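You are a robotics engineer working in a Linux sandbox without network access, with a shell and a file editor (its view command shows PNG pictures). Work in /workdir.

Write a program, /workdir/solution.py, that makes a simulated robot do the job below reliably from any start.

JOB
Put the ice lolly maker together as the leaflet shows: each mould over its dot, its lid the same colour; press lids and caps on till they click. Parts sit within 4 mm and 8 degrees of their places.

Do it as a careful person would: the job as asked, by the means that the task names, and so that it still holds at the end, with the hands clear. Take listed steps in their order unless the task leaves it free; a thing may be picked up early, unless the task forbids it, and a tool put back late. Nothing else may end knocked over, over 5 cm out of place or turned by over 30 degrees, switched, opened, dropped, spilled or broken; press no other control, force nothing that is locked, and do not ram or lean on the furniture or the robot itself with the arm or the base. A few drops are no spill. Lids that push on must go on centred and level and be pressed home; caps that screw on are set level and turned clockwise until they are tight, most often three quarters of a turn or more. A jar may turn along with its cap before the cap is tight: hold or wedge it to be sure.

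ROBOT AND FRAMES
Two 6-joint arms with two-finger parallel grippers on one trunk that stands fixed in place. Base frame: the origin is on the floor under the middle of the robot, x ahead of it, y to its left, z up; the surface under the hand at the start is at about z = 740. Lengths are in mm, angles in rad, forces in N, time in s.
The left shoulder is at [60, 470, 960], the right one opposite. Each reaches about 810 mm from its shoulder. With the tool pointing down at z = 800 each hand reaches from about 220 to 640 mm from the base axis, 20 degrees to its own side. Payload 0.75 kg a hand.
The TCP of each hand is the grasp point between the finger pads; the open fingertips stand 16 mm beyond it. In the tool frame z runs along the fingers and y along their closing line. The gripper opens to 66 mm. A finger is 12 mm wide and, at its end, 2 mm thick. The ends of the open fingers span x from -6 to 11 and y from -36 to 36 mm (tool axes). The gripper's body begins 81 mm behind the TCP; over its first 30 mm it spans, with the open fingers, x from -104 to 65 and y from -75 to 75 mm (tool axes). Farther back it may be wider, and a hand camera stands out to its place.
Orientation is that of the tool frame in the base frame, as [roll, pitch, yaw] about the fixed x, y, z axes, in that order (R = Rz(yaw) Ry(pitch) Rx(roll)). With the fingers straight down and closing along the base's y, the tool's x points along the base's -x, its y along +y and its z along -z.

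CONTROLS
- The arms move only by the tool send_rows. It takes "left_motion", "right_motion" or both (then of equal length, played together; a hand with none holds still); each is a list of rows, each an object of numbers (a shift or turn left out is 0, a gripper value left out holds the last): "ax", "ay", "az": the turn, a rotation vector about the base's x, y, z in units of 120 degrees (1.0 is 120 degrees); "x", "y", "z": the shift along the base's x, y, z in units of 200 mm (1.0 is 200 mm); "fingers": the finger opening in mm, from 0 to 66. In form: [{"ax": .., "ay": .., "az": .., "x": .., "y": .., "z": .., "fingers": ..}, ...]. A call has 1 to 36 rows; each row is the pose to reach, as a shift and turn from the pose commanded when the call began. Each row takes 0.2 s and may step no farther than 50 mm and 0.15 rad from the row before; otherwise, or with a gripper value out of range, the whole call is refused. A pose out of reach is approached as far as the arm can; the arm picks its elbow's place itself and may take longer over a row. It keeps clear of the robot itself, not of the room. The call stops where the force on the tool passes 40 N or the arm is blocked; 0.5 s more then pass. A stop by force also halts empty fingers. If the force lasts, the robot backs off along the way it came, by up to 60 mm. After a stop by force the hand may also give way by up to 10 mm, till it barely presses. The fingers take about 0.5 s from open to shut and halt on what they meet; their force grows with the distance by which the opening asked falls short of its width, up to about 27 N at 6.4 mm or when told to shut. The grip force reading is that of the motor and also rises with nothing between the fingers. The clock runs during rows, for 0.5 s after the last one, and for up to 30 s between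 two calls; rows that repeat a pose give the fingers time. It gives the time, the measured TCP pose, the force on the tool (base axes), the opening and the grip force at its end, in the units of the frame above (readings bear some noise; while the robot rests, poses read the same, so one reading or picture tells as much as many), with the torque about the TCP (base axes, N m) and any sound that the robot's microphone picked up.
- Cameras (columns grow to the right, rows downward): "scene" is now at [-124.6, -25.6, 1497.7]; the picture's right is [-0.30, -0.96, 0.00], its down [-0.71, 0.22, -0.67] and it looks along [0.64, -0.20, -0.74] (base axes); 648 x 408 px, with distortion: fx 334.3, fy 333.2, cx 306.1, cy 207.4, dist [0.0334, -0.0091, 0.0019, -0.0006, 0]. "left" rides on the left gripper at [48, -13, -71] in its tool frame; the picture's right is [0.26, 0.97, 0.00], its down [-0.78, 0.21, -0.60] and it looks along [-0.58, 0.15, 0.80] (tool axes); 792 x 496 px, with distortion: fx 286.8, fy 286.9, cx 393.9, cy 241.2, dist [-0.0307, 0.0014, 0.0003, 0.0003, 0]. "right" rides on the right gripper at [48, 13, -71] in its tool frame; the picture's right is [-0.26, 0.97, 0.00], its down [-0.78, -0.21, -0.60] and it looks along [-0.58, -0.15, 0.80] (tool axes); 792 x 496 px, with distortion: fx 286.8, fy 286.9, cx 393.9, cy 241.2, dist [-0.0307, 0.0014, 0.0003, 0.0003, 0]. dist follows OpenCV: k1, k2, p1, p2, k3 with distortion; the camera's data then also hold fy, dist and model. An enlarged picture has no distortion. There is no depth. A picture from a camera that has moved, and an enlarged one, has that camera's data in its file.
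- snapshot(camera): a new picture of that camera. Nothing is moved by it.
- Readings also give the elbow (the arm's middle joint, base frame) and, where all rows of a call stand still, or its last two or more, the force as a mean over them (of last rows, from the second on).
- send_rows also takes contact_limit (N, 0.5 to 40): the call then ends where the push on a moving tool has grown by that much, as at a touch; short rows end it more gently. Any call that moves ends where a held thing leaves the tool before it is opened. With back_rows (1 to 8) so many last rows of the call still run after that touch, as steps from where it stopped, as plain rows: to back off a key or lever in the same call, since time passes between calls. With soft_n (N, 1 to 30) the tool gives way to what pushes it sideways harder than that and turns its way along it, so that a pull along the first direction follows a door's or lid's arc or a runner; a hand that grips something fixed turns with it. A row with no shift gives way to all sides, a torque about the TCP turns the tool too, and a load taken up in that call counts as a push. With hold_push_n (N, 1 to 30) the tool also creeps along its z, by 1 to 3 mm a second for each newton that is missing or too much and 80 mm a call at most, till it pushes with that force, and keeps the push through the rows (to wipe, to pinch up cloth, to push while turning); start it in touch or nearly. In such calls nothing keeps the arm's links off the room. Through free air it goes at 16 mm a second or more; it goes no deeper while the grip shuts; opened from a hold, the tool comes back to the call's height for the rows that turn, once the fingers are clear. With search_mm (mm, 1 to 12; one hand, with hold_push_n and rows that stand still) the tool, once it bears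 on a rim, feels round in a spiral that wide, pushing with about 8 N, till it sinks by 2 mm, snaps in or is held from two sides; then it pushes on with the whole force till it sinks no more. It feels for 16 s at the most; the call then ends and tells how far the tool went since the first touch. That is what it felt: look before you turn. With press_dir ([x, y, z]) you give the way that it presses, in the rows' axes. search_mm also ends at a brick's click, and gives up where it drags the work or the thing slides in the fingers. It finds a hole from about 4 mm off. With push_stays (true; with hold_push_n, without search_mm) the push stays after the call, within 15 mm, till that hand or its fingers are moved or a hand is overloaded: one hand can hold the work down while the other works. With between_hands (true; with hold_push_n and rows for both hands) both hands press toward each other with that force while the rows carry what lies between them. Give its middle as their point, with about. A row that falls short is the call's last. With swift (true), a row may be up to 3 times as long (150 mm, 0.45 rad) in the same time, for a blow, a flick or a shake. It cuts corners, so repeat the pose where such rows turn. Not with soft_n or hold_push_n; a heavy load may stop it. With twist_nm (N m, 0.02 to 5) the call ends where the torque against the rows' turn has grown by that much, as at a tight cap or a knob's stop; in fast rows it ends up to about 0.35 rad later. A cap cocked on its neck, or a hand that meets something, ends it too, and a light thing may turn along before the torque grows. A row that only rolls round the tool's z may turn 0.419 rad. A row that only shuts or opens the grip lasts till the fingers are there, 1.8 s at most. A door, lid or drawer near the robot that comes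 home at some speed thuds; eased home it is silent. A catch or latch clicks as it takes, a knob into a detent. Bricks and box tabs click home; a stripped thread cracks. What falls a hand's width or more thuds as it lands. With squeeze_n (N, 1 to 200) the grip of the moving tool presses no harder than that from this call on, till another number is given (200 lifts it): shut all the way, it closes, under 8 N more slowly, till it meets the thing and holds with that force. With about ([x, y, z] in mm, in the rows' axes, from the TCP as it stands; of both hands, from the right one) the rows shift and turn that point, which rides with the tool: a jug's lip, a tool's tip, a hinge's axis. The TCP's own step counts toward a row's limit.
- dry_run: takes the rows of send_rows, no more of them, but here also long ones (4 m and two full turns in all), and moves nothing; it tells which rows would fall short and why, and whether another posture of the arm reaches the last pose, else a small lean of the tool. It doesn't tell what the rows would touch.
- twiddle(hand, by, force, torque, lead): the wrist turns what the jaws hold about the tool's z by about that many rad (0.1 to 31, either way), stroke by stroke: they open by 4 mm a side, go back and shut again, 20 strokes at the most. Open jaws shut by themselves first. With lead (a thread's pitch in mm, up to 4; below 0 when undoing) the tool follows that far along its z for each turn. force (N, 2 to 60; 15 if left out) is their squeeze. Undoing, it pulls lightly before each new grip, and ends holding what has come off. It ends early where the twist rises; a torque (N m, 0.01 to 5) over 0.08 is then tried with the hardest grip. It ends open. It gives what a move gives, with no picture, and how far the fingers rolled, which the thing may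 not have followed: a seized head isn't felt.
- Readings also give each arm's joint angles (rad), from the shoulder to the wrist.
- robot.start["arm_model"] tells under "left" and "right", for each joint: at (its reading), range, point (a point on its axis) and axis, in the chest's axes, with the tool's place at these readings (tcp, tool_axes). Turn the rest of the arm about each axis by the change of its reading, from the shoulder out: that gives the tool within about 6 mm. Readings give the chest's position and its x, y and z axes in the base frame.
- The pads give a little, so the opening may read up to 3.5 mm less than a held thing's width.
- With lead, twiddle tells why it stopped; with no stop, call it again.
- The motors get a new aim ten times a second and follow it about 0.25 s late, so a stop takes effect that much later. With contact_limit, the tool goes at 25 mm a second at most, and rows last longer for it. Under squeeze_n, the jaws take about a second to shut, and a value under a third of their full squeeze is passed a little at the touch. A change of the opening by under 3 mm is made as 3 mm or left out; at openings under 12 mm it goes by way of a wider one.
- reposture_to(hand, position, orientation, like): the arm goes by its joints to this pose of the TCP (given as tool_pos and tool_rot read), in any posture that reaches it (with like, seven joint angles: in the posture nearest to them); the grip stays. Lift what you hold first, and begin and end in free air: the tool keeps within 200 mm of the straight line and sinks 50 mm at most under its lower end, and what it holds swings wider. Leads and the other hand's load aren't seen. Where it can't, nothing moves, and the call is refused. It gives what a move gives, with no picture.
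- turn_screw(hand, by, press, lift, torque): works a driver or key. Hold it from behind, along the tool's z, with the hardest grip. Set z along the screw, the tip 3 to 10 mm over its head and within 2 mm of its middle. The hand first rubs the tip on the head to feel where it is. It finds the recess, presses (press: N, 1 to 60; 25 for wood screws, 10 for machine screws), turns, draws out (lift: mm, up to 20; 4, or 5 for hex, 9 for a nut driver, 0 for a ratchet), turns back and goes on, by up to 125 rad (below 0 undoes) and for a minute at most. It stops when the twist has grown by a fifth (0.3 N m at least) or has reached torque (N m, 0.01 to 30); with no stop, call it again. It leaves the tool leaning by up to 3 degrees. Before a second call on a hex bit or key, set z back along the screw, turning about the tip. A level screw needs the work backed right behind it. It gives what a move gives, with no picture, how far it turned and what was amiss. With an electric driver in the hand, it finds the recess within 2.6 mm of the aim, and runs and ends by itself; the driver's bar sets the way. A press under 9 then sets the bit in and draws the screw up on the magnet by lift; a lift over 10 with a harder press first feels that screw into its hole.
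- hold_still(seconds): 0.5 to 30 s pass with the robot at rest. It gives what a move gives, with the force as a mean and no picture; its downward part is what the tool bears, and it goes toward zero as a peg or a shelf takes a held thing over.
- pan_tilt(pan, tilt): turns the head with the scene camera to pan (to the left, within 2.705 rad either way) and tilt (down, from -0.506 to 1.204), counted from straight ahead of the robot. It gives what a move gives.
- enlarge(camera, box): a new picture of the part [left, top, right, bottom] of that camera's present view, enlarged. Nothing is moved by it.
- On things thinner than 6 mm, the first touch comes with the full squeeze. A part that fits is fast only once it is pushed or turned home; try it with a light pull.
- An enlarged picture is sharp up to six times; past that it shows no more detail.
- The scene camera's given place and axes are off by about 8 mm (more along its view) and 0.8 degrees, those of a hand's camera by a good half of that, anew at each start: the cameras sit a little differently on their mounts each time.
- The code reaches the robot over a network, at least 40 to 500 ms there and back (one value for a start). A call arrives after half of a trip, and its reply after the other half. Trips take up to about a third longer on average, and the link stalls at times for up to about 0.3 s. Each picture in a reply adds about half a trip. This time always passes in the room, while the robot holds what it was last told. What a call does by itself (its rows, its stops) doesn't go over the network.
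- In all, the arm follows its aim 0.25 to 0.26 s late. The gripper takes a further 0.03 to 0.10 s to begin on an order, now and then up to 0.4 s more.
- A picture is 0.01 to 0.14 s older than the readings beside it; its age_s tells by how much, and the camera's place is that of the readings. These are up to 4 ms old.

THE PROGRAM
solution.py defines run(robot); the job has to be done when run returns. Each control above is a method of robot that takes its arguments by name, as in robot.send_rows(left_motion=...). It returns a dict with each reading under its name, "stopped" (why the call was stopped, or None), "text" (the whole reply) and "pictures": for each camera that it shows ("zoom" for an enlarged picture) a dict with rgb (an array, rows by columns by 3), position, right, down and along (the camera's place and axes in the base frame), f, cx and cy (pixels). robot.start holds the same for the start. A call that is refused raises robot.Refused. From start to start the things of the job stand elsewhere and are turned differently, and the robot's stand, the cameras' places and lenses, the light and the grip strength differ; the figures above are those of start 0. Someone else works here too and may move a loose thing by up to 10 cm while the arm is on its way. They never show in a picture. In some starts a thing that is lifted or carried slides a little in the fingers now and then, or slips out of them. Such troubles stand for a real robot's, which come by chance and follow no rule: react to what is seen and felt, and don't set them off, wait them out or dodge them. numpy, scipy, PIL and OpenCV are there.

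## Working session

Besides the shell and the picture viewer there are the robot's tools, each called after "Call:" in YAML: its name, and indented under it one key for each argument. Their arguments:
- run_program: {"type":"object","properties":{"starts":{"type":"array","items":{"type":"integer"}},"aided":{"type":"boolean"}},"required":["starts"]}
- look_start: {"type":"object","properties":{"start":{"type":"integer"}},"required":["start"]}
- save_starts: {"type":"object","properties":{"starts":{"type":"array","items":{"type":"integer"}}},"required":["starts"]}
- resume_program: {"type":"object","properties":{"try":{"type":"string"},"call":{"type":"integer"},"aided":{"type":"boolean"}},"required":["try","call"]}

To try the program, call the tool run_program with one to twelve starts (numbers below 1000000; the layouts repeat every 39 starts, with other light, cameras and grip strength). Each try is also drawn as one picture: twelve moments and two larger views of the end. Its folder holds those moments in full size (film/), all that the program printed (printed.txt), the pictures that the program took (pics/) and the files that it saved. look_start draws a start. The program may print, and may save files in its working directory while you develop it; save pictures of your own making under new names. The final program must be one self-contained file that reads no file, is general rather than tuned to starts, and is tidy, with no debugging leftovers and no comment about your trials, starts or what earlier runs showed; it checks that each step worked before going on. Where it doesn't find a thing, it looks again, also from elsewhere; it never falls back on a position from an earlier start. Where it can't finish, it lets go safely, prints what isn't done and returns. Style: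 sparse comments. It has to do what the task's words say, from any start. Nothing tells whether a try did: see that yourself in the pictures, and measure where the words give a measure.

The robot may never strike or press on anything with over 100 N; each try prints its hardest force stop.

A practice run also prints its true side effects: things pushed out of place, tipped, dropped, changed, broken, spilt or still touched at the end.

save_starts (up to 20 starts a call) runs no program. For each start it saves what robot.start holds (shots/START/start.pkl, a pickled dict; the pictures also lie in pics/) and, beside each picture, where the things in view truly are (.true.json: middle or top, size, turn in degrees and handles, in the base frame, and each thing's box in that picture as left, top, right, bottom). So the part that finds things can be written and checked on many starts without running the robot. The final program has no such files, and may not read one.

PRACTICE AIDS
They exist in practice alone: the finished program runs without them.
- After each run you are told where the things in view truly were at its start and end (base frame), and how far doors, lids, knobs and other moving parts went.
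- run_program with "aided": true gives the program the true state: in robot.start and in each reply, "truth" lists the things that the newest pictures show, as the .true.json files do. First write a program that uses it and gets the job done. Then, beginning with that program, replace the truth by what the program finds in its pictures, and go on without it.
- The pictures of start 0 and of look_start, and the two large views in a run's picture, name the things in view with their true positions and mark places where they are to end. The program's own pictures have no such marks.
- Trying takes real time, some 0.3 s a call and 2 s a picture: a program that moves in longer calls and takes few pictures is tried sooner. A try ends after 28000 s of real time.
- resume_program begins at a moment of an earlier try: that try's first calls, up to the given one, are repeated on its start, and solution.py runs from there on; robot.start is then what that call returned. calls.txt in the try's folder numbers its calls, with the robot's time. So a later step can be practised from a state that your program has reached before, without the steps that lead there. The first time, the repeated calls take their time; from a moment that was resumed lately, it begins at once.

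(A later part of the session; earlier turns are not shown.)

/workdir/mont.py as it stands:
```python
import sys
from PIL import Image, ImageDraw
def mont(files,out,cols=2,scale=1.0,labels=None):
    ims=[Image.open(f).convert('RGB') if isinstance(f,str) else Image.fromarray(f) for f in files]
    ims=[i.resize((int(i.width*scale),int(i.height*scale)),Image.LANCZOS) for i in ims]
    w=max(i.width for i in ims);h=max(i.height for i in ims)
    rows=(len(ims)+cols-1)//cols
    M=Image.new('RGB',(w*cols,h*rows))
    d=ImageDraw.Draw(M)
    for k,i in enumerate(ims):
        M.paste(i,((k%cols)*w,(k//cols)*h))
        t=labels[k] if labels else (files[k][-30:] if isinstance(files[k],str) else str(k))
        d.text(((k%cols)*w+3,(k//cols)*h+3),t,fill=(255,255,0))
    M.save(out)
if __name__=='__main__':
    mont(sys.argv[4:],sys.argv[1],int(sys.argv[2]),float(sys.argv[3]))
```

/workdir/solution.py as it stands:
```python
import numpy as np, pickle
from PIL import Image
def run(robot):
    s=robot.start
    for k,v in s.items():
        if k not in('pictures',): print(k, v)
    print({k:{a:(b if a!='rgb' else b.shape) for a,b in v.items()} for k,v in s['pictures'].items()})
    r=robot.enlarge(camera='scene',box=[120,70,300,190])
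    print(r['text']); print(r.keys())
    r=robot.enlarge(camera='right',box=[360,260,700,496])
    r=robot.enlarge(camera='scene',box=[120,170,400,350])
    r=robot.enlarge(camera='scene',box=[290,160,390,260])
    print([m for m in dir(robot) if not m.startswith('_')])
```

View /workdir/v/a.png

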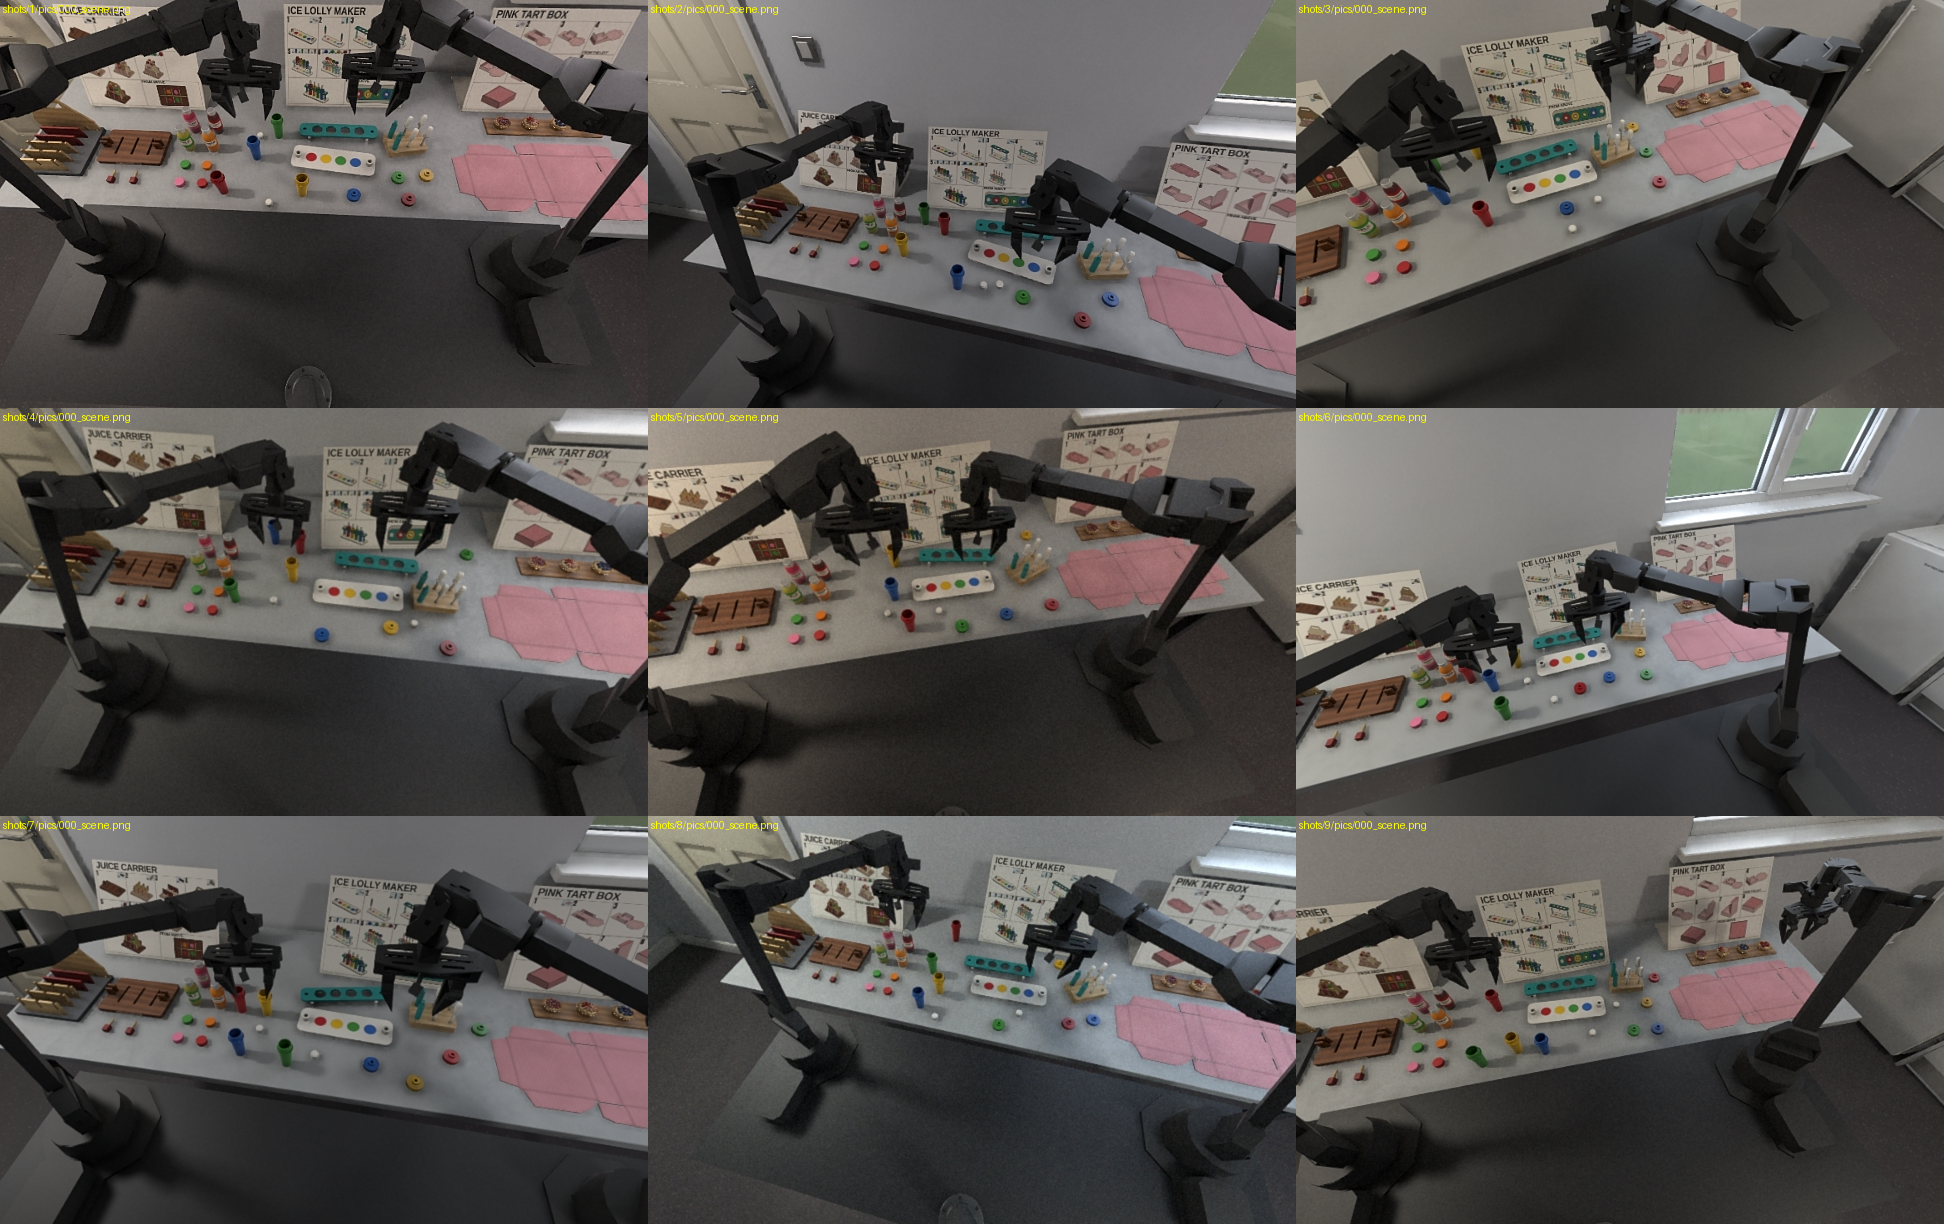

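```bash
cd /workdir; python3 - <<'E'
import pickle,numpy as np
from scipy.spatial.transform import Rotation as Ro
np.set_printoptions(precision=3,suppress=True,linewidth=200)
for s in range(0,20,2):
    st=pickle.load(open(f'shots/{s}/start.pkl','rb'))
    out=[]
    for a in('left','right'):
        R=Ro.from_euler('xyz',st[a+'_tool_rot']).as_matrix();p=np.array(st[a+'_tool_pos'])
        c=st['pictures'][a]
        out.append(f"{(R.T@(c['position']-p)).round(1)} {R.T@c['along']} f{c['f']} {c['cx']} {c['cy']} {c['dist'][:2]}")
    c=st['pictures']['scene']
    print(s,out[0],'\n  ',out[1],'\n  ',c['position'],c['f'],c['rgb'].shape,st['chest position'],st['arm_model']['left']['point'][1])
E
mkdir -p dev; cat > dev/base.py <<'E'
import numpy as np, pickle, time, os
from scipy.spatial.transform import Rotation as Ro
np.set_printoptions(precision=2,suppress=True,linewidth=200)
def toolR(az,tilt=0.0):
    c,s=np.cos(tilt),np.sin(tilt)
    u=np.array([np.cos(az),np.sin(az),0.]);up=np.array([0,0,1.])
    z=s*u-c*up; x=-c*u-s*up
    return np.c_[x,np.cross(z,x),z]
class Bot:
    def __init__(s,robot):
        s.r=robot; s.st=dict(robot.start); s.log=[]; s.n=0
    def pose(s,a):
        return np.array(s.st[a+'_tool_pos'],float),Ro.from_euler('xyz',s.st[a+'_tool_rot']).as_matrix()
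    def call(s,name,tag='',**k):
        t=time.time()
        r=getattr(s.r,name)(**k); s.n+=1
        if 'time_s' in r: s.st.update({a:b for a,b in r.items() if a!='pictures'})
        s.log.append(dict(n=s.n,name=name,tag=tag,args=k,reply={a:b for a,b in r.items() if a!='pictures'},st={a:b for a,b in s.st.items() if a not in('pictures','arm_model','text')},pics={c:{a:b for a,b in p.items() if a!='rgb'} for c,p in r.get('pictures',{}).items()},dt=time.time()-t))
        return r
    def rel(s,a,d,rv=np.zeros(3),fingers=None,step=30,hold=1,**k):
        d=np.array(d,float);rv=np.array(rv,float)
        n=max(1,int(np.ceil(max(np.linalg.norm(d)/step,np.linalg.norm(rv)/0.13))))
        rows=[]
        for i in list(range(1,n+1))+[n]*hold:
            f=i/n
            row=dict(zip(('x','y','z'),map(float,d*f/200)));row.update(zip(('ax','ay','az'),map(float,rv*f/(2*np.pi/3))))
            if fingers is not None: row['fingers']=float(fingers)
            rows.append(row)
        return s.call('send_rows',**{a+'_motion':rows},**k)
    def goto(s,a,p,R,it=1,**k):
        for i in range(it):
            p0,R0=s.pose(a)
            r=s.rel(a,np.array(p)-p0,Ro.from_matrix(R@R0.T).as_rotvec(),**k)
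            p1,R1=s.pose(a)
            print(a,'goto',np.array(p),'err',p1-p,np.degrees(Ro.from_matrix(R1@R.T).as_rotvec()),'F',s.st[a+'_ft_force'],r['stopped'],list(r.get('pictures',{})),round(s.log[-1]['dt'],2))
        return r
    def save(s):
        pickle.dump(s.log,open('log.pkl','wb'))
E
cat dev/base.py > solution.py; cat >> solution.py <<'E'
def run(robot):
    b=Bot(robot)
    print(os.getcwd(),os.cpu_count())
    rad=np.radians
    r=b.goto('left',[300,420,1000],toolR(rad(-10)))
    print(r['text'])
    r=b.goto('right',[400,-120,900],toolR(rad(60)),it=3)
    t=time.time(); r=b.call('snapshot',camera='right'); print(r['text'],time.time()-t, list(r))
    b.call('pan_tilt',pan=-0.05,tilt=0.93)
    b.call('enlarge',camera='scene',box=[280,110,420,260])
    for p,az in(([420,-150,880],90),([400,-130,830],90),([380,-60,870],0),([300,-100,830],0),([300,-110,830],90),([380,-300,900],0),([440,-350,900],90)):
        b.goto('right',p,toolR(rad(az)),it=2)
        b.call('snapshot',camera='right')
    b.save()
E
```

```text
0 [ 48.4 -13.6 -71.5] [-0.576  0.152  0.803] f286.8 393.9 241.2 [-0.031  0.001] 
   [ 48.1  13.7 -70.5] [-0.575 -0.155  0.803] f286.8 393.9 241.2 [-0.031  0.001] 
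   [-124.6  -25.6 1497.7] 334.3 (408, 648, 3) [-0.0, 0.1, 960.0] [60.0, 470.0, 0.0]
2 [ 48.6 -12.3 -71.2] [-0.576  0.152  0.803] f286.8 393.9 241.2 [-0.031  0.001] 
   [ 47.3  12.6 -70.5] [-0.576 -0.154  0.803] f286.8 393.9 241.2 [-0.031  0.001] 
   [-119.1   20.2 1504.3] 293.3 (408, 648, 3) [0.0, 0.1, 960.0] [60.0, 470.0, 0.0]
4 [ 47.4 -13.5 -71.5] [-0.577  0.152  0.802] f286.8 393.9 241.2 [-0.031  0.001] 
   [ 48.9  13.1 -70.4] [-0.578 -0.154  0.802] f286.8 393.9 241.2 [-0.031  0.001] 
   [-132.7   10.1 1483.7] 294.4 (408, 648, 3) [0.0, -0.1, 959.9] [60.0, 470.0, 0.0]
6 [ 47.7 -12.1 -71. ] [-0.577  0.153  0.802] f286.8 393.9 241.2 [-0.031  0.001] 
   [ 48.   12.5 -70.5] [-0.576 -0.152  0.803] f286.8 393.9 241.2 [-0.031  0.001] 
   [-117.4  -23.7 1508.8] 267.7 (408, 648, 3) [0.0, 0.1, 960.1] [60.0, 470.0, 0.0]
8 [ 47.7 -13.8 -71.3] [-0.578  0.155  0.802] f286.8 393.9 241.2 [-0.031  0.001] 
   [ 48.7  13.2 -70.6] [-0.578 -0.151  0.802] f286.8 393.9 241.2 [-0.031  0.001] 
   [-135.8   16.8 1481.8] 253.8 (408, 648, 3) [0.1, -0.1, 960.1] [60.0, 470.0, 0.0]
10 [ 47.3 -12.7 -71.4] [-0.577  0.152  0.803] f286.8 393.9 241.2 [-0.031  0.001] 
   [ 48.6  12.9 -70.2] [-0.578 -0.154  0.802] f286.8 393.9 241.2 [-0.031  0.001] 
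   [-125.4    8.3 1491.9] 330.4 (408, 648, 3) [0.0, 0.1, 960.0] [60.0, 470.0, 0.0]
12 [ 47.2 -13.2 -71.4] [-0.576  0.153  0.803] f286.8 393.9 241.2 [-0.031  0.001] 
   [ 48.9  12.8 -70.5] [-0.577 -0.153  0.802] f286.8 393.9 241.2 [-0.031  0.001] 
   [-128.5  -12.6 1488.7] 259.2 (408, 648, 3) [-0.0, 0.1, 960.0] [60.0, 470.0, 0.0]
14 [ 47.8 -11.9 -71.3] [-0.575  0.155  0.803] f286.8 393.9 241.2 [-0.031  0.001] 
   [ 47.7  11.7 -70.8] [-0.575 -0.153  0.804] f286.8 393.9 241.2 [-0.031  0.001] 
   [-132.6   -4.9 1483.2] 293.5 (408, 648, 3) [0.0, -0.0, 960.1] [60.0, 470.0, 0.0]
16 [ 51.4 -14.7 -68.9] [-0.578  0.152  0.802] f286.8 393.9 241.2 [-0.031  0.001] 
   [ 47.7  13.5 -70.4] [-0.578 -0.154  0.801] f286.8 393.9 241.2 [-0.031  0.001] 
   [-120.   -16.4 1501.4] 343.9 (408, 648, 3) [0.1, -0.0, 959.9] [60.0, 470.0, 0.0]
18 [ 47.  -12.8 -71.6] [-0.577  0.15   0.803] f286.8 393.9 241.2 [-0.031  0.001] 
   [ 48.8  12.2 -70.3] [-0.577 -0.155  0.802] f286.8 393.9 241.2 [-0.031  0.001] 
   [-136.6  -20.9 1481.9] 304.1 (408, 648, 3) [0.1, -0.2, 960.0] [60.0, 470.0, 0.0]
```

Call:
run_program:
  starts: [0]
  aided: true

```text
start 0: the program ran to its end; ended at 41 s after 28 calls; force stops 0; side effects: none; picture: runs/003_start0/film.png
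truly, at the start (base frame, mm): lolly stand base middle [404.0, -16.0, 754.0], turned -83.0 degrees; mould plate middle [536.0, -10.0, 757.0], turned -85.0 degrees; stand post middle [445.0, -245.0, 793.0], turned -97.0 degrees; stand post middle [495.0, -251.0, 793.0], turned -97.0 degrees; red lolly mould middle [439.0, 203.0, 784.0], turned -131.0 degrees; lolly stick middle [439.0, -289.0, 795.0], turned -97.0 degrees; yellow lolly mould middle [298.0, 44.0, 784.0], turned 167.0 degrees; lolly stick middle [434.0, -334.0, 795.0], turned -97.0 degrees; green lolly mould middle [512.0, 207.0, 784.0], turned 94.0 degrees; lolly stick middle [489.0, -296.0, 795.0], turned -97.0 degrees; blue lolly mould middle [307.0, 220.0, 784.0], turned -66.0 degrees; lolly stick middle [483.0, -340.0, 795.0], turned -97.0 degrees; post cap middle [307.0, -62.0, 748.0], turned -80.0 degrees; post cap middle [258.0, 150.0, 748.0], turned -128.0 degrees; red mould lid middle [278.0, -342.0, 750.0], turned -144.0 degrees; yellow mould lid middle [595.0, -358.0, 750.0], turned 102.0 degrees
truly, at the end (base frame, mm): lolly stand base middle [404.0, -16.0, 754.0], turned -83.0 degrees; mould plate middle [536.0, -10.0, 757.0], turned -85.0 degrees; stand post middle [445.0, -245.0, 793.0], turned -97.0 degrees; stand post middle [495.0, -251.0, 793.0], turned -97.0 degrees; red lolly mould middle [439.0, 203.0, 784.0], turned -131.0 degrees; lolly stick middle [439.0, -289.0, 795.0], turned -97.0 degrees; yellow lolly mould middle [298.0, 44.0, 784.0], turned 167.0 degrees; lolly stick middle [434.0, -334.0, 795.0], turned -97.0 degrees; green lolly mould middle [512.0, 207.0, 784.0], turned 94.0 degrees; lolly stick middle [489.0, -296.0, 795.0], turned -97.0 degrees; blue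 lolly mould middle [307.0, 220.0, 784.0], turned -66.0 degrees; lolly stick middle [483.0, -340.0, 795.0], turned -97.0 degrees; post cap middle [307.0, -62.0, 748.0], turned -80.0 degrees; post cap middle [258.0, 150.0, 748.0], turned -128.0 degrees; red mould lid middle [278.0, -342.0, 750.0], turned -144.0 degrees; yellow mould lid middle [595.0, -358.0, 750.0], turned 102.0 degrees
3.128, -0.007, 2.969]
left_ft_force: [8.8, -1.8, 2.0]
left_moment: [0.12, 0.18, 0.03]
left_opening: 65.9
left_grasp_force: 0.1
left_joint angles: [0.194, -0.354, 0.0, 2.122, 0.014, 1.381, 0.017]
left_elbow: [13.1, 479.1, 1262.1]
right_tool_pos: [328.6, -127.5, 987.8]
right_tool_rot: [-3.131, -0.01, -3.138]
right_ft_force: [-3.6, -4.8, -2.4]
right_moment: [0.21, -0.08, -0.04]
right_opening: 65.9
right_grasp_force: 0.0
right_joint angles: [0.906, 0.286, 0.0, 1.431, 0.002, 1.442, 0.901]
right_elbow: [146.8, -359.0, 1231.0]
left joints allow a turn about the tool's z of: [2.967, -2.967]
chest position: [-0.0, 0.1, 960.0]
chest axes: [[1.0, 0.0, 0.0], [0.0, 1.0, 0.0], [0.0, 0.0, 1.0]]
head pan, tilt: [-0.3, 0.831]
right goto [ 400 -120  900] err [-2.4 -0.9  1.8] [ 0.1   0.97 -0.1 ] F [-9.1, -9.1, -0.5] None [] 1.03
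right goto [ 400 -120  900] err [ 0.3  0.4 -0.3] [ 0.44  0.31 -0.09] F [-1.9, -1.6, 1.9] None [] 0.68
right goto [ 400 -120  900] err [ 2.2 -0.6 -0.4] [ 0.05 -0.14  0.08] F [1.1, 0.8, 2.9] None [] 0.47
taken 1.3670814037322998 ['stopped', 'text', 'taken', 'truth', 'pictures']
right goto [ 420 -150  880] err [-2.1  2.4  0. ] [ 0.    0.09 -0.01] F [3.5, 4.3, 3.5] None [] 0.77
right goto [ 420 -150  880] err [-0.2 -0.1 -0.4] [-0.    0.21  0.1 ] F [1.7, 2.9, 1.5] None [] 0.64
right goto [ 400 -130  830] err [ 2.1 -1.7  4.5] [ 0.17 -0.09  0.22] F [0.8, 0.1, 4.1] None [] 0.59
right goto [ 400 -130  830] err [ 0.8 -1.2  0. ] [ 0.17 -0.09 -0.01] F [1.2, 1.1, 5.0] None [] 0.43
right goto [380 -60 870] err [-0.3 -2.3 -4.6] [-1.18  0.17 -0.03] F [-8.4, -11.9, 0.0] None [] 1.33
right goto [380 -60 870] err [-0.1  1.1 -1.4] [-0.49  0.29 -0.2 ] F [-0.7, -1.7, 1.0] None [] 0.64
right goto [ 300 -100  830] err [-2.  -0.2 -5.4] [-0.72  0.51  0.21] F [8.3, 10.2, -4.1] None [] 0.71
right goto [ 300 -100  830] err [-0.7  1.2  0. ] [ 0.15 -0.11 -0.09] F [5.8, 10.7, -3.8] None [] 0.45
right goto [ 300 -110  830] err [-1.1 -1.4  0.6] [-0.4   2.9   0.09] F [3.9, 7.6, -4.3] None [] 1.45
right goto [ 300 -110  830] err [1.9 0.8 0. ] [-0.   -0.09 -0.01] F [7.1, 10.5, -4.9] None [] 0.72
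right goto [ 380 -300  900] err [0.8 4.8 3.4] [-1.81 -0.52  0.2 ] F [7.9, 5.6, -4.2] None [] 1.42
right goto [ 380 -300  900] err [-0.4 -1.6  0.6] [-0.32  0.4  -0.38] F [9.0, 4.8, -1.7] None [] 0.67
right goto [ 440 -350  900] err [-2.3  0.1  3.9] [0.91 2.04 0.12] F [-4.2, -1.1, 1.2] None [] 1.36
right goto [ 440 -350  900] err [ 4.2 -1.1  2. ] [ 0.52 -0.21 -0.07] F [3.9, 1.1, 3.1] None [] 0.66
```

```bash
cd /workdir; ls runs/003_start0 runs/003_start0/pics; head -c 600 runs/003_start0/printed.txt; P=runs/003_start0/pics; python3 mont.py v/a.png 2 1 $(ls $P/*_right.png | tail -8)
```

```text
runs/003_start0:
calls.txt
film
film.png
log.pkl
pics
printed.txt
solution.py

runs/003_start0/pics:
000_left.json
000_left.png
000_right.json
000_right.png
000_scene.json
000_scene.png
006_right.json
006_right.png
008_zoom.json
008_zoom.png
012_right.json
012_right.png
015_right.json
015_right.png
019_right.json
019_right.png
022_right.json
022_right.png
026_right.json
026_right.png
030_right.json
030_right.png
034_right.json
034_right.png
/workdir/runs/003_start0 2
left goto [ 300  420 1000] err [-0.4  0.   3.4] [-0.7   0.53  0.11] F [8.8, -1.8, 2.0] None [] 1.06
time_s: 2.7
left_tool_pos: [299.6, 420.0, 1003.4]
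left_tool_rot: [-3.128, -0.007, 2.969]
left_ft_force: [8.8, -1.8, 2.0]
left_moment: [0.12, 0.18, 0.03]
left_opening: 65.9
left_grasp_force: 0.1
left_joint angles: [0.194, -0.354, 0.0, 2.122, 0.014, 1.381, 0.017]
left_elbow: [13.1, 479.1, 1262.1]
right_tool_pos: [328.6, -127.5, 987.8]
right_tool_rot: [-3.131, -0.01, -3.138]
right_ft_force: [-3.6, -4.8, -2.4]
right_moment: [0.21, -0.08, -0.04]
right_opening: 65.9
right_gr
```

View /workdir/v/a.png

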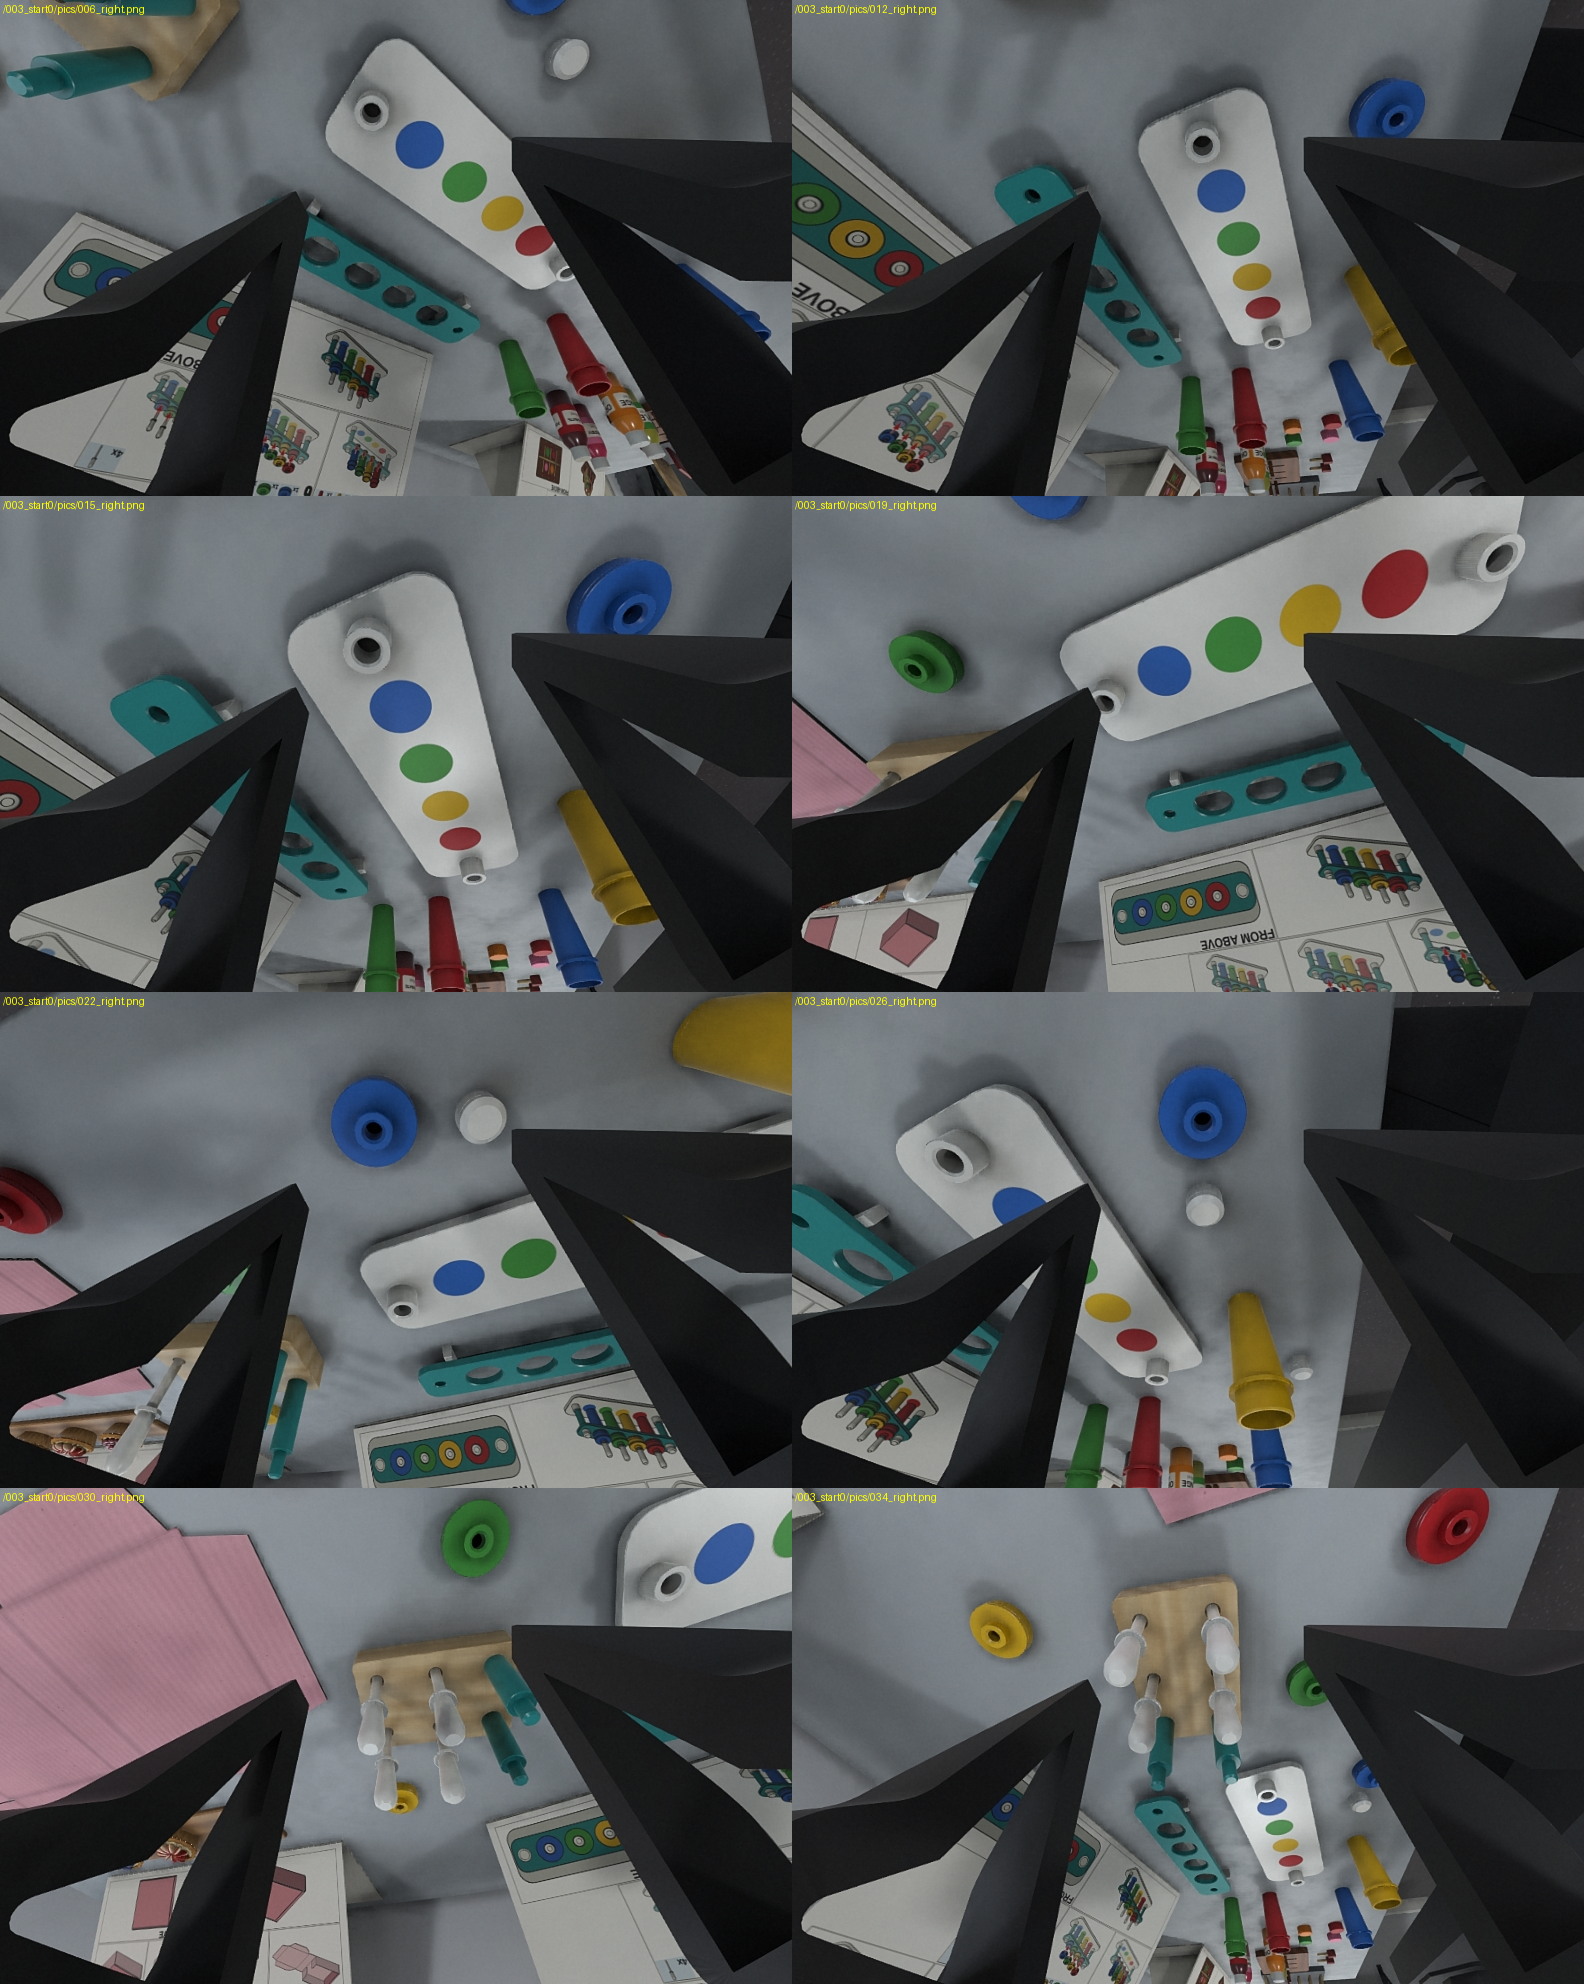

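View /workdir/runs/003_start0/pics/008_zoom.png

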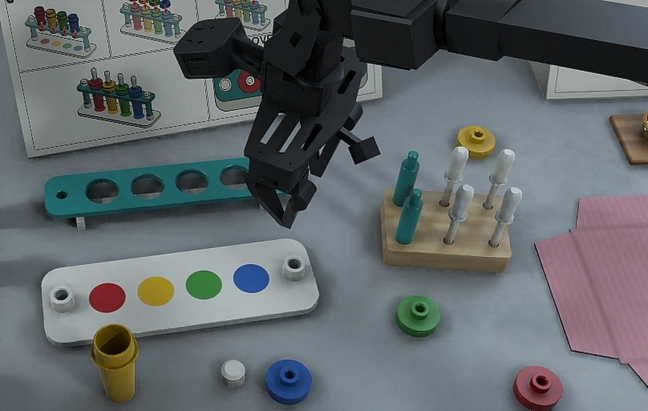

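```bash
cd /workdir; cat runs/003_start0/calls.txt | head -12; python3 -c "
import cv2,scipy,numpy;print(cv2.__version__,scipy.__version__,numpy.__version__)
import matplotlib;print(matplotlib.__version__)"; pip list 2>/dev/null | head -40; ls -la /workdir /workdir/runs
```

```text
1 2.7 s send_rows
2 5.5 s send_rows
3 6.7 s send_rows
4 7.9 s send_rows
5 8.1 s snapshot
6 9.7 s pan_tilt
7 10.0 s enlarge
8 12.1 s send_rows
9 13.2 s send_rows
10 13.5 s snapshot
11 15.0 s send_rows
12 16.2 s send_rows
4.12.0 1.16.1 2.3.5
/workdir:
total 40
drwxr-xr-x  8 agent agent 4096 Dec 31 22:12 .
drwxr-xr-x 22 root  root  4096 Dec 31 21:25 ..
drwxr-xr-x  2 agent agent 4096 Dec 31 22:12 dev
-rw-r--r--  1 agent agent  781 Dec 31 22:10 mont.py
drwxr-xr-x  2 agent agent 4096 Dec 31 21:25 pics
drwxr-xr-x  4 agent agent 4096 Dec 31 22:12 runs
drwxr-xr-x 22 agent agent 4096 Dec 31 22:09 shots
-rw-r--r--  1 agent agent 2734 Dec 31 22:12 solution.py
drwxr-xr-x  3 agent agent 4096 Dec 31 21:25 start0
drwxr-xr-x  2 agent agent 4096 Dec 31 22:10 v

/workdir/runs:
total 16
drwxr-xr-x 4 agent agent 4096 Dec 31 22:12 .
drwxr-xr-x 8 agent agent 4096 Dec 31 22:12 ..
drwxr-xr-x 4 agent agent 4096 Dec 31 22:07 001_start0
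drwxr-xr-x 4 agent agent 4096 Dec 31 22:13 003_start0Traceback (most recent call last):
  File "<string>", line 3, in <module>
    import matplotlib;print(matplotlib.__version__)
    ^^^^^^^^^^^^^^^^^
ModuleNotFoundError: No module named 'matplotlib'
```

```bash
cd /workdir; cat dev/base.py > solution.py; cat >> solution.py <<'E'
def run(robot):
    b=Bot(robot)
    rad=np.radians
    rng=np.random.default_rng(1)
    b.goto('left',[300,420,1000],toolR(rad(-10)))
    b.goto('right',[300,-420,1000],toolR(rad(10)))
    b.call('pan_tilt',pan=0.0,tilt=0.93)
    b.call('snapshot',camera='scene')
    for box in([254,160,362,228],[340,150,448,218],[190,140,298,208],[254,210,362,278]):
        b.call('enlarge',camera='scene',box=box)
    for a,sg in(('right',1),('left',-1)):
        for k in range(26):
            az=rad(rng.uniform(0,100)*sg); tilt=rad(rng.uniform(0,40))
            z=rng.uniform(900,960) if k%2 else rng.uniform(885,900)
            u=np.array([np.cos(az),np.sin(az),0])
            d=(z-740)*np.tan(rad(18)+tilt*0.7)
            p=np.array([404,-16,z])-u*d+np.r_[rng.normal(0,12,2),0]
            R=toolR(az,tilt)
            w=p-200*R[:,2]-[60,-470*sg,960]
            if np.linalg.norm(w)>590 or np.linalg.norm(w)<300: print('skip');continue
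            b.goto(a,p,R)
            b.call('snapshot',camera=a)
        b.goto(a,[300,-420*sg,1000],toolR(rad(10*sg)))
    b.save()
E
```

```text
(no output)
```

Call:
run_program:
  starts: [0]
  aided: true

```text
start 0: the program ran to its end; ended at 151 s after 114 calls; force stops 0; side effects: none; picture: runs/004_start0/film.png
truly, at the start (base frame, mm): lolly stand base middle [404.0, -16.0, 754.0], turned -83.0 degrees; mould plate middle [536.0, -10.0, 757.0], turned -85.0 degrees; stand post middle [445.0, -245.0, 793.0], turned -97.0 degrees; stand post middle [495.0, -251.0, 793.0], turned -97.0 degrees; red lolly mould middle [439.0, 203.0, 784.0], turned -131.0 degrees; lolly stick middle [439.0, -289.0, 795.0], turned -97.0 degrees; yellow lolly mould middle [298.0, 44.0, 784.0], turned 167.0 degrees; lolly stick middle [434.0, -334.0, 795.0], turned -97.0 degrees; green lolly mould middle [512.0, 207.0, 784.0], turned 94.0 degrees; lolly stick middle [489.0, -296.0, 795.0], turned -97.0 degrees; blue lolly mould middle [307.0, 220.0, 784.0], turned -66.0 degrees; lolly stick middle [483.0, -340.0, 795.0], turned -97.0 degrees; post cap middle [307.0, -62.0, 748.0], turned -80.0 degrees; post cap middle [258.0, 150.0, 748.0], turned -128.0 degrees; red mould lid middle [278.0, -342.0, 750.0], turned -144.0 degrees; yellow mould lid middle [595.0, -358.0, 750.0], turned 102.0 degrees
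truly, at the end (base frame, mm): lolly stand base middle [404.0, -16.0, 754.0], turned -83.0 degrees; mould plate middle [536.0, -10.0, 757.0], turned -85.0 degrees; stand post middle [445.0, -245.0, 793.0], turned -97.0 degrees; stand post middle [495.0, -251.0, 793.0], turned -97.0 degrees; red lolly mould middle [439.0, 203.0, 784.0], turned -131.0 degrees; lolly stick middle [439.0, -289.0, 795.0], turned -97.0 degrees; yellow lolly mould middle [298.0, 44.0, 784.0], turned 167.0 degrees; lolly stick middle [434.0, -334.0, 795.0], turned -97.0 degrees; green lolly mould middle [512.0, 207.0, 784.0], turned 94.0 degrees; lolly stick middle [489.0, -296.0, 795.0], turned -97.0 degrees; blue lolly mould middle [307.0, 220.0, 784.0], turned -66.0 degrees; lolly stick middle [483.0, -340.0, 795.0], turned -97.0 degrees; post cap middle [307.0, -62.0, 748.0], turned -80.0 degrees; post cap middle [258.0, 150.0, 748.0], turned -128.0 degrees; red mould lid middle [278.0, -342.0, 750.0], turned -144.0 degrees; yellow mould lid middle [595.0, -358.0, 750.0], turned 102.0 degrees
[333.72  29.51 897.7 ] err [-1.32  3.09  5.7 ] [-1.16  0.23  0.32] F [-7.2, 11.7, -1.3] None [] 0.72
left goto [228.91  48.   923.4 ] err [-0.61 -5.1  -4.8 ] [ 0.56 -0.23 -0.51] F [2.3, -12.4, -3.0] None [] 0.74
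left goto [373.05  81.97 889.63] err [-2.15  4.73  6.37] [-0.12  1.13  0.44] F [-8.6, 8.8, -1.6] None [] 1.13
left goto [199.37  54.85 945.5 ] err [4.73 0.15 0.4 ] [ 0.77 -0.78  0.06] F [0.2, 10.0, -1.6] None [] 1.12
left goto [340.41  15.45 892.56] err [-3.11  0.35 -1.96] [-0.13  0.34  0.62] F [-6.6, 12.6, 0.0] None [] 0.95
left goto [424.1   98.93 944.89] err [-0.5  -2.33 -1.09] [0.07 1.38 0.02] F [-12.0, 10.0, -3.5] None [] 1.21
left goto [438.89  44.52 889.55] err [ 0.51 -0.32  0.25] [-0.13 -0.32 -0.57] F [-14.8, 17.4, -2.6] None [] 0.71
left goto [302.12 133.53 937.82] err [ 2.48  0.97 -3.12] [1.02 0.26 0.2 ] F [6.8, -8.9, -0.5] None [] 0.89
left goto [282.82 -11.4  890.58] err [0.18 0.6  3.82] [ 1.15 -1.49  0.05] F [-4.4, 14.5, 0.2] None [] 1.07
left goto [297.3   17.57 923.27] err [-1.2  -2.67 -9.07] [0.86 0.91 0.46] F [5.4, -14.9, -1.2] None [] 0.68
left goto [400.2   98.19 894.03] err [-2.5   3.11  8.97] [-0.75  1.82 -0.4 ] F [-9.8, 6.5, -0.3] None [] 1.49
left goto [320.19  14.3  957.77] err [ 0.31 -3.3  -0.47] [ 1.15 -0.32 -0.4 ] F [-9.0, 15.0, -4.3] None [] 1.19
left goto [335.53  64.06 885.51] err [ 0.87  0.64 -7.91] [ 0.44  1.03 -0.13] F [6.7, -10.5, -2.3] None [] 0.92
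left goto [351.23  59.93 957.12] err [-3.53  1.77  8.68] [-0.99 -0.4   0.05] F [-9.1, 11.5, -3.1] None [] 0.73
left goto [289.15   5.09 889.14] err [5.05 0.01 1.86] [ 0.29 -0.38 -0.09] F [-1.6, 2.7, 3.4] None [] 1.07
left goto [311.06   0.   932.22] err [-2.16  1.6  -3.72] [ 0.57 -0.19  0.17] F [-7.3, 13.5, -2.0] None [] 0.8
left goto [392.18 119.99 895.07] err [-0.18 -2.79  2.13] [ 0.21  1.62 -0.29] F [-8.1, 5.1, -0.1] None [] 1.36
left goto [324.81 -26.72 921.62] err [ 1.49  1.32 -2.12] [ 1.69  0.06 -0.5 ] F [-9.5, 18.6, -3.3] None [] 1.62
left goto [321.02  36.87 889.32] err [-2.92 -1.97 -7.52] [0.7  0.71 0.28] F [7.3, -14.7, -2.5] None [] 0.78
left goto [351.94  90.72 902.04] err [ 3.36 -1.22  3.16] [-0.36  1.37 -0.68] F [8.0, -10.1, -2.8] None [] 0.97
left goto [318.12  13.67 885.3 ] err [-2.22  4.03  5.5 ] [ 0.61 -1.41 -0.16] F [-5.1, 13.2, -1.5] None [] 0.96
left goto [313.51  65.93 953.07] err [ 2.49 -2.73 -6.47] [0.48 0.68 0.32] F [7.1, -11.2, -0.1] None [] 0.99
left goto [ 300  420 1000] err [ 0.  -3.5 10.7] [-0.93 -0.77 -0.01] F [7.2, -2.4, 0.1] None [] 1.87
```

```bash
cd /workdir; P=runs/004_start0/pics; ls $P/*.png | xargs -n1 basename | tr '\n' ' '; python3 mont.py v/a.png 2 1.4 $(ls $P/*_zoom.png)
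```

```text
000_left.png 000_right.png 000_scene.png 005_scene.png 006_zoom.png 007_zoom.png 008_zoom.png 009_zoom.png 011_right.png 014_right.png 016_right.png 019_right.png 021_right.png 023_right.png 026_right.png 028_right.png 031_right.png 033_right.png 035_right.png 038_right.png 041_right.png 043_right.png 045_right.png 048_right.png 050_right.png 053_right.png 055_right.png 058_right.png 060_right.png 062_right.png 065_right.png 067_right.png 070_right.png 072_right.png 076_left.png 079_left.png 081_left.png 083_left.png 086_left.png 088_left.png 090_left.png 093_left.png 096_left.png 098_left.png 100_left.png 103_left.png 105_left.png 108_left.png 110_left.png 113_left.png 115_left.png 117_left.png 120_left.png 122_left.png 124_left.png 127_left.png 129_left.png 131_left.png 134_left.png 136_left.png 
```

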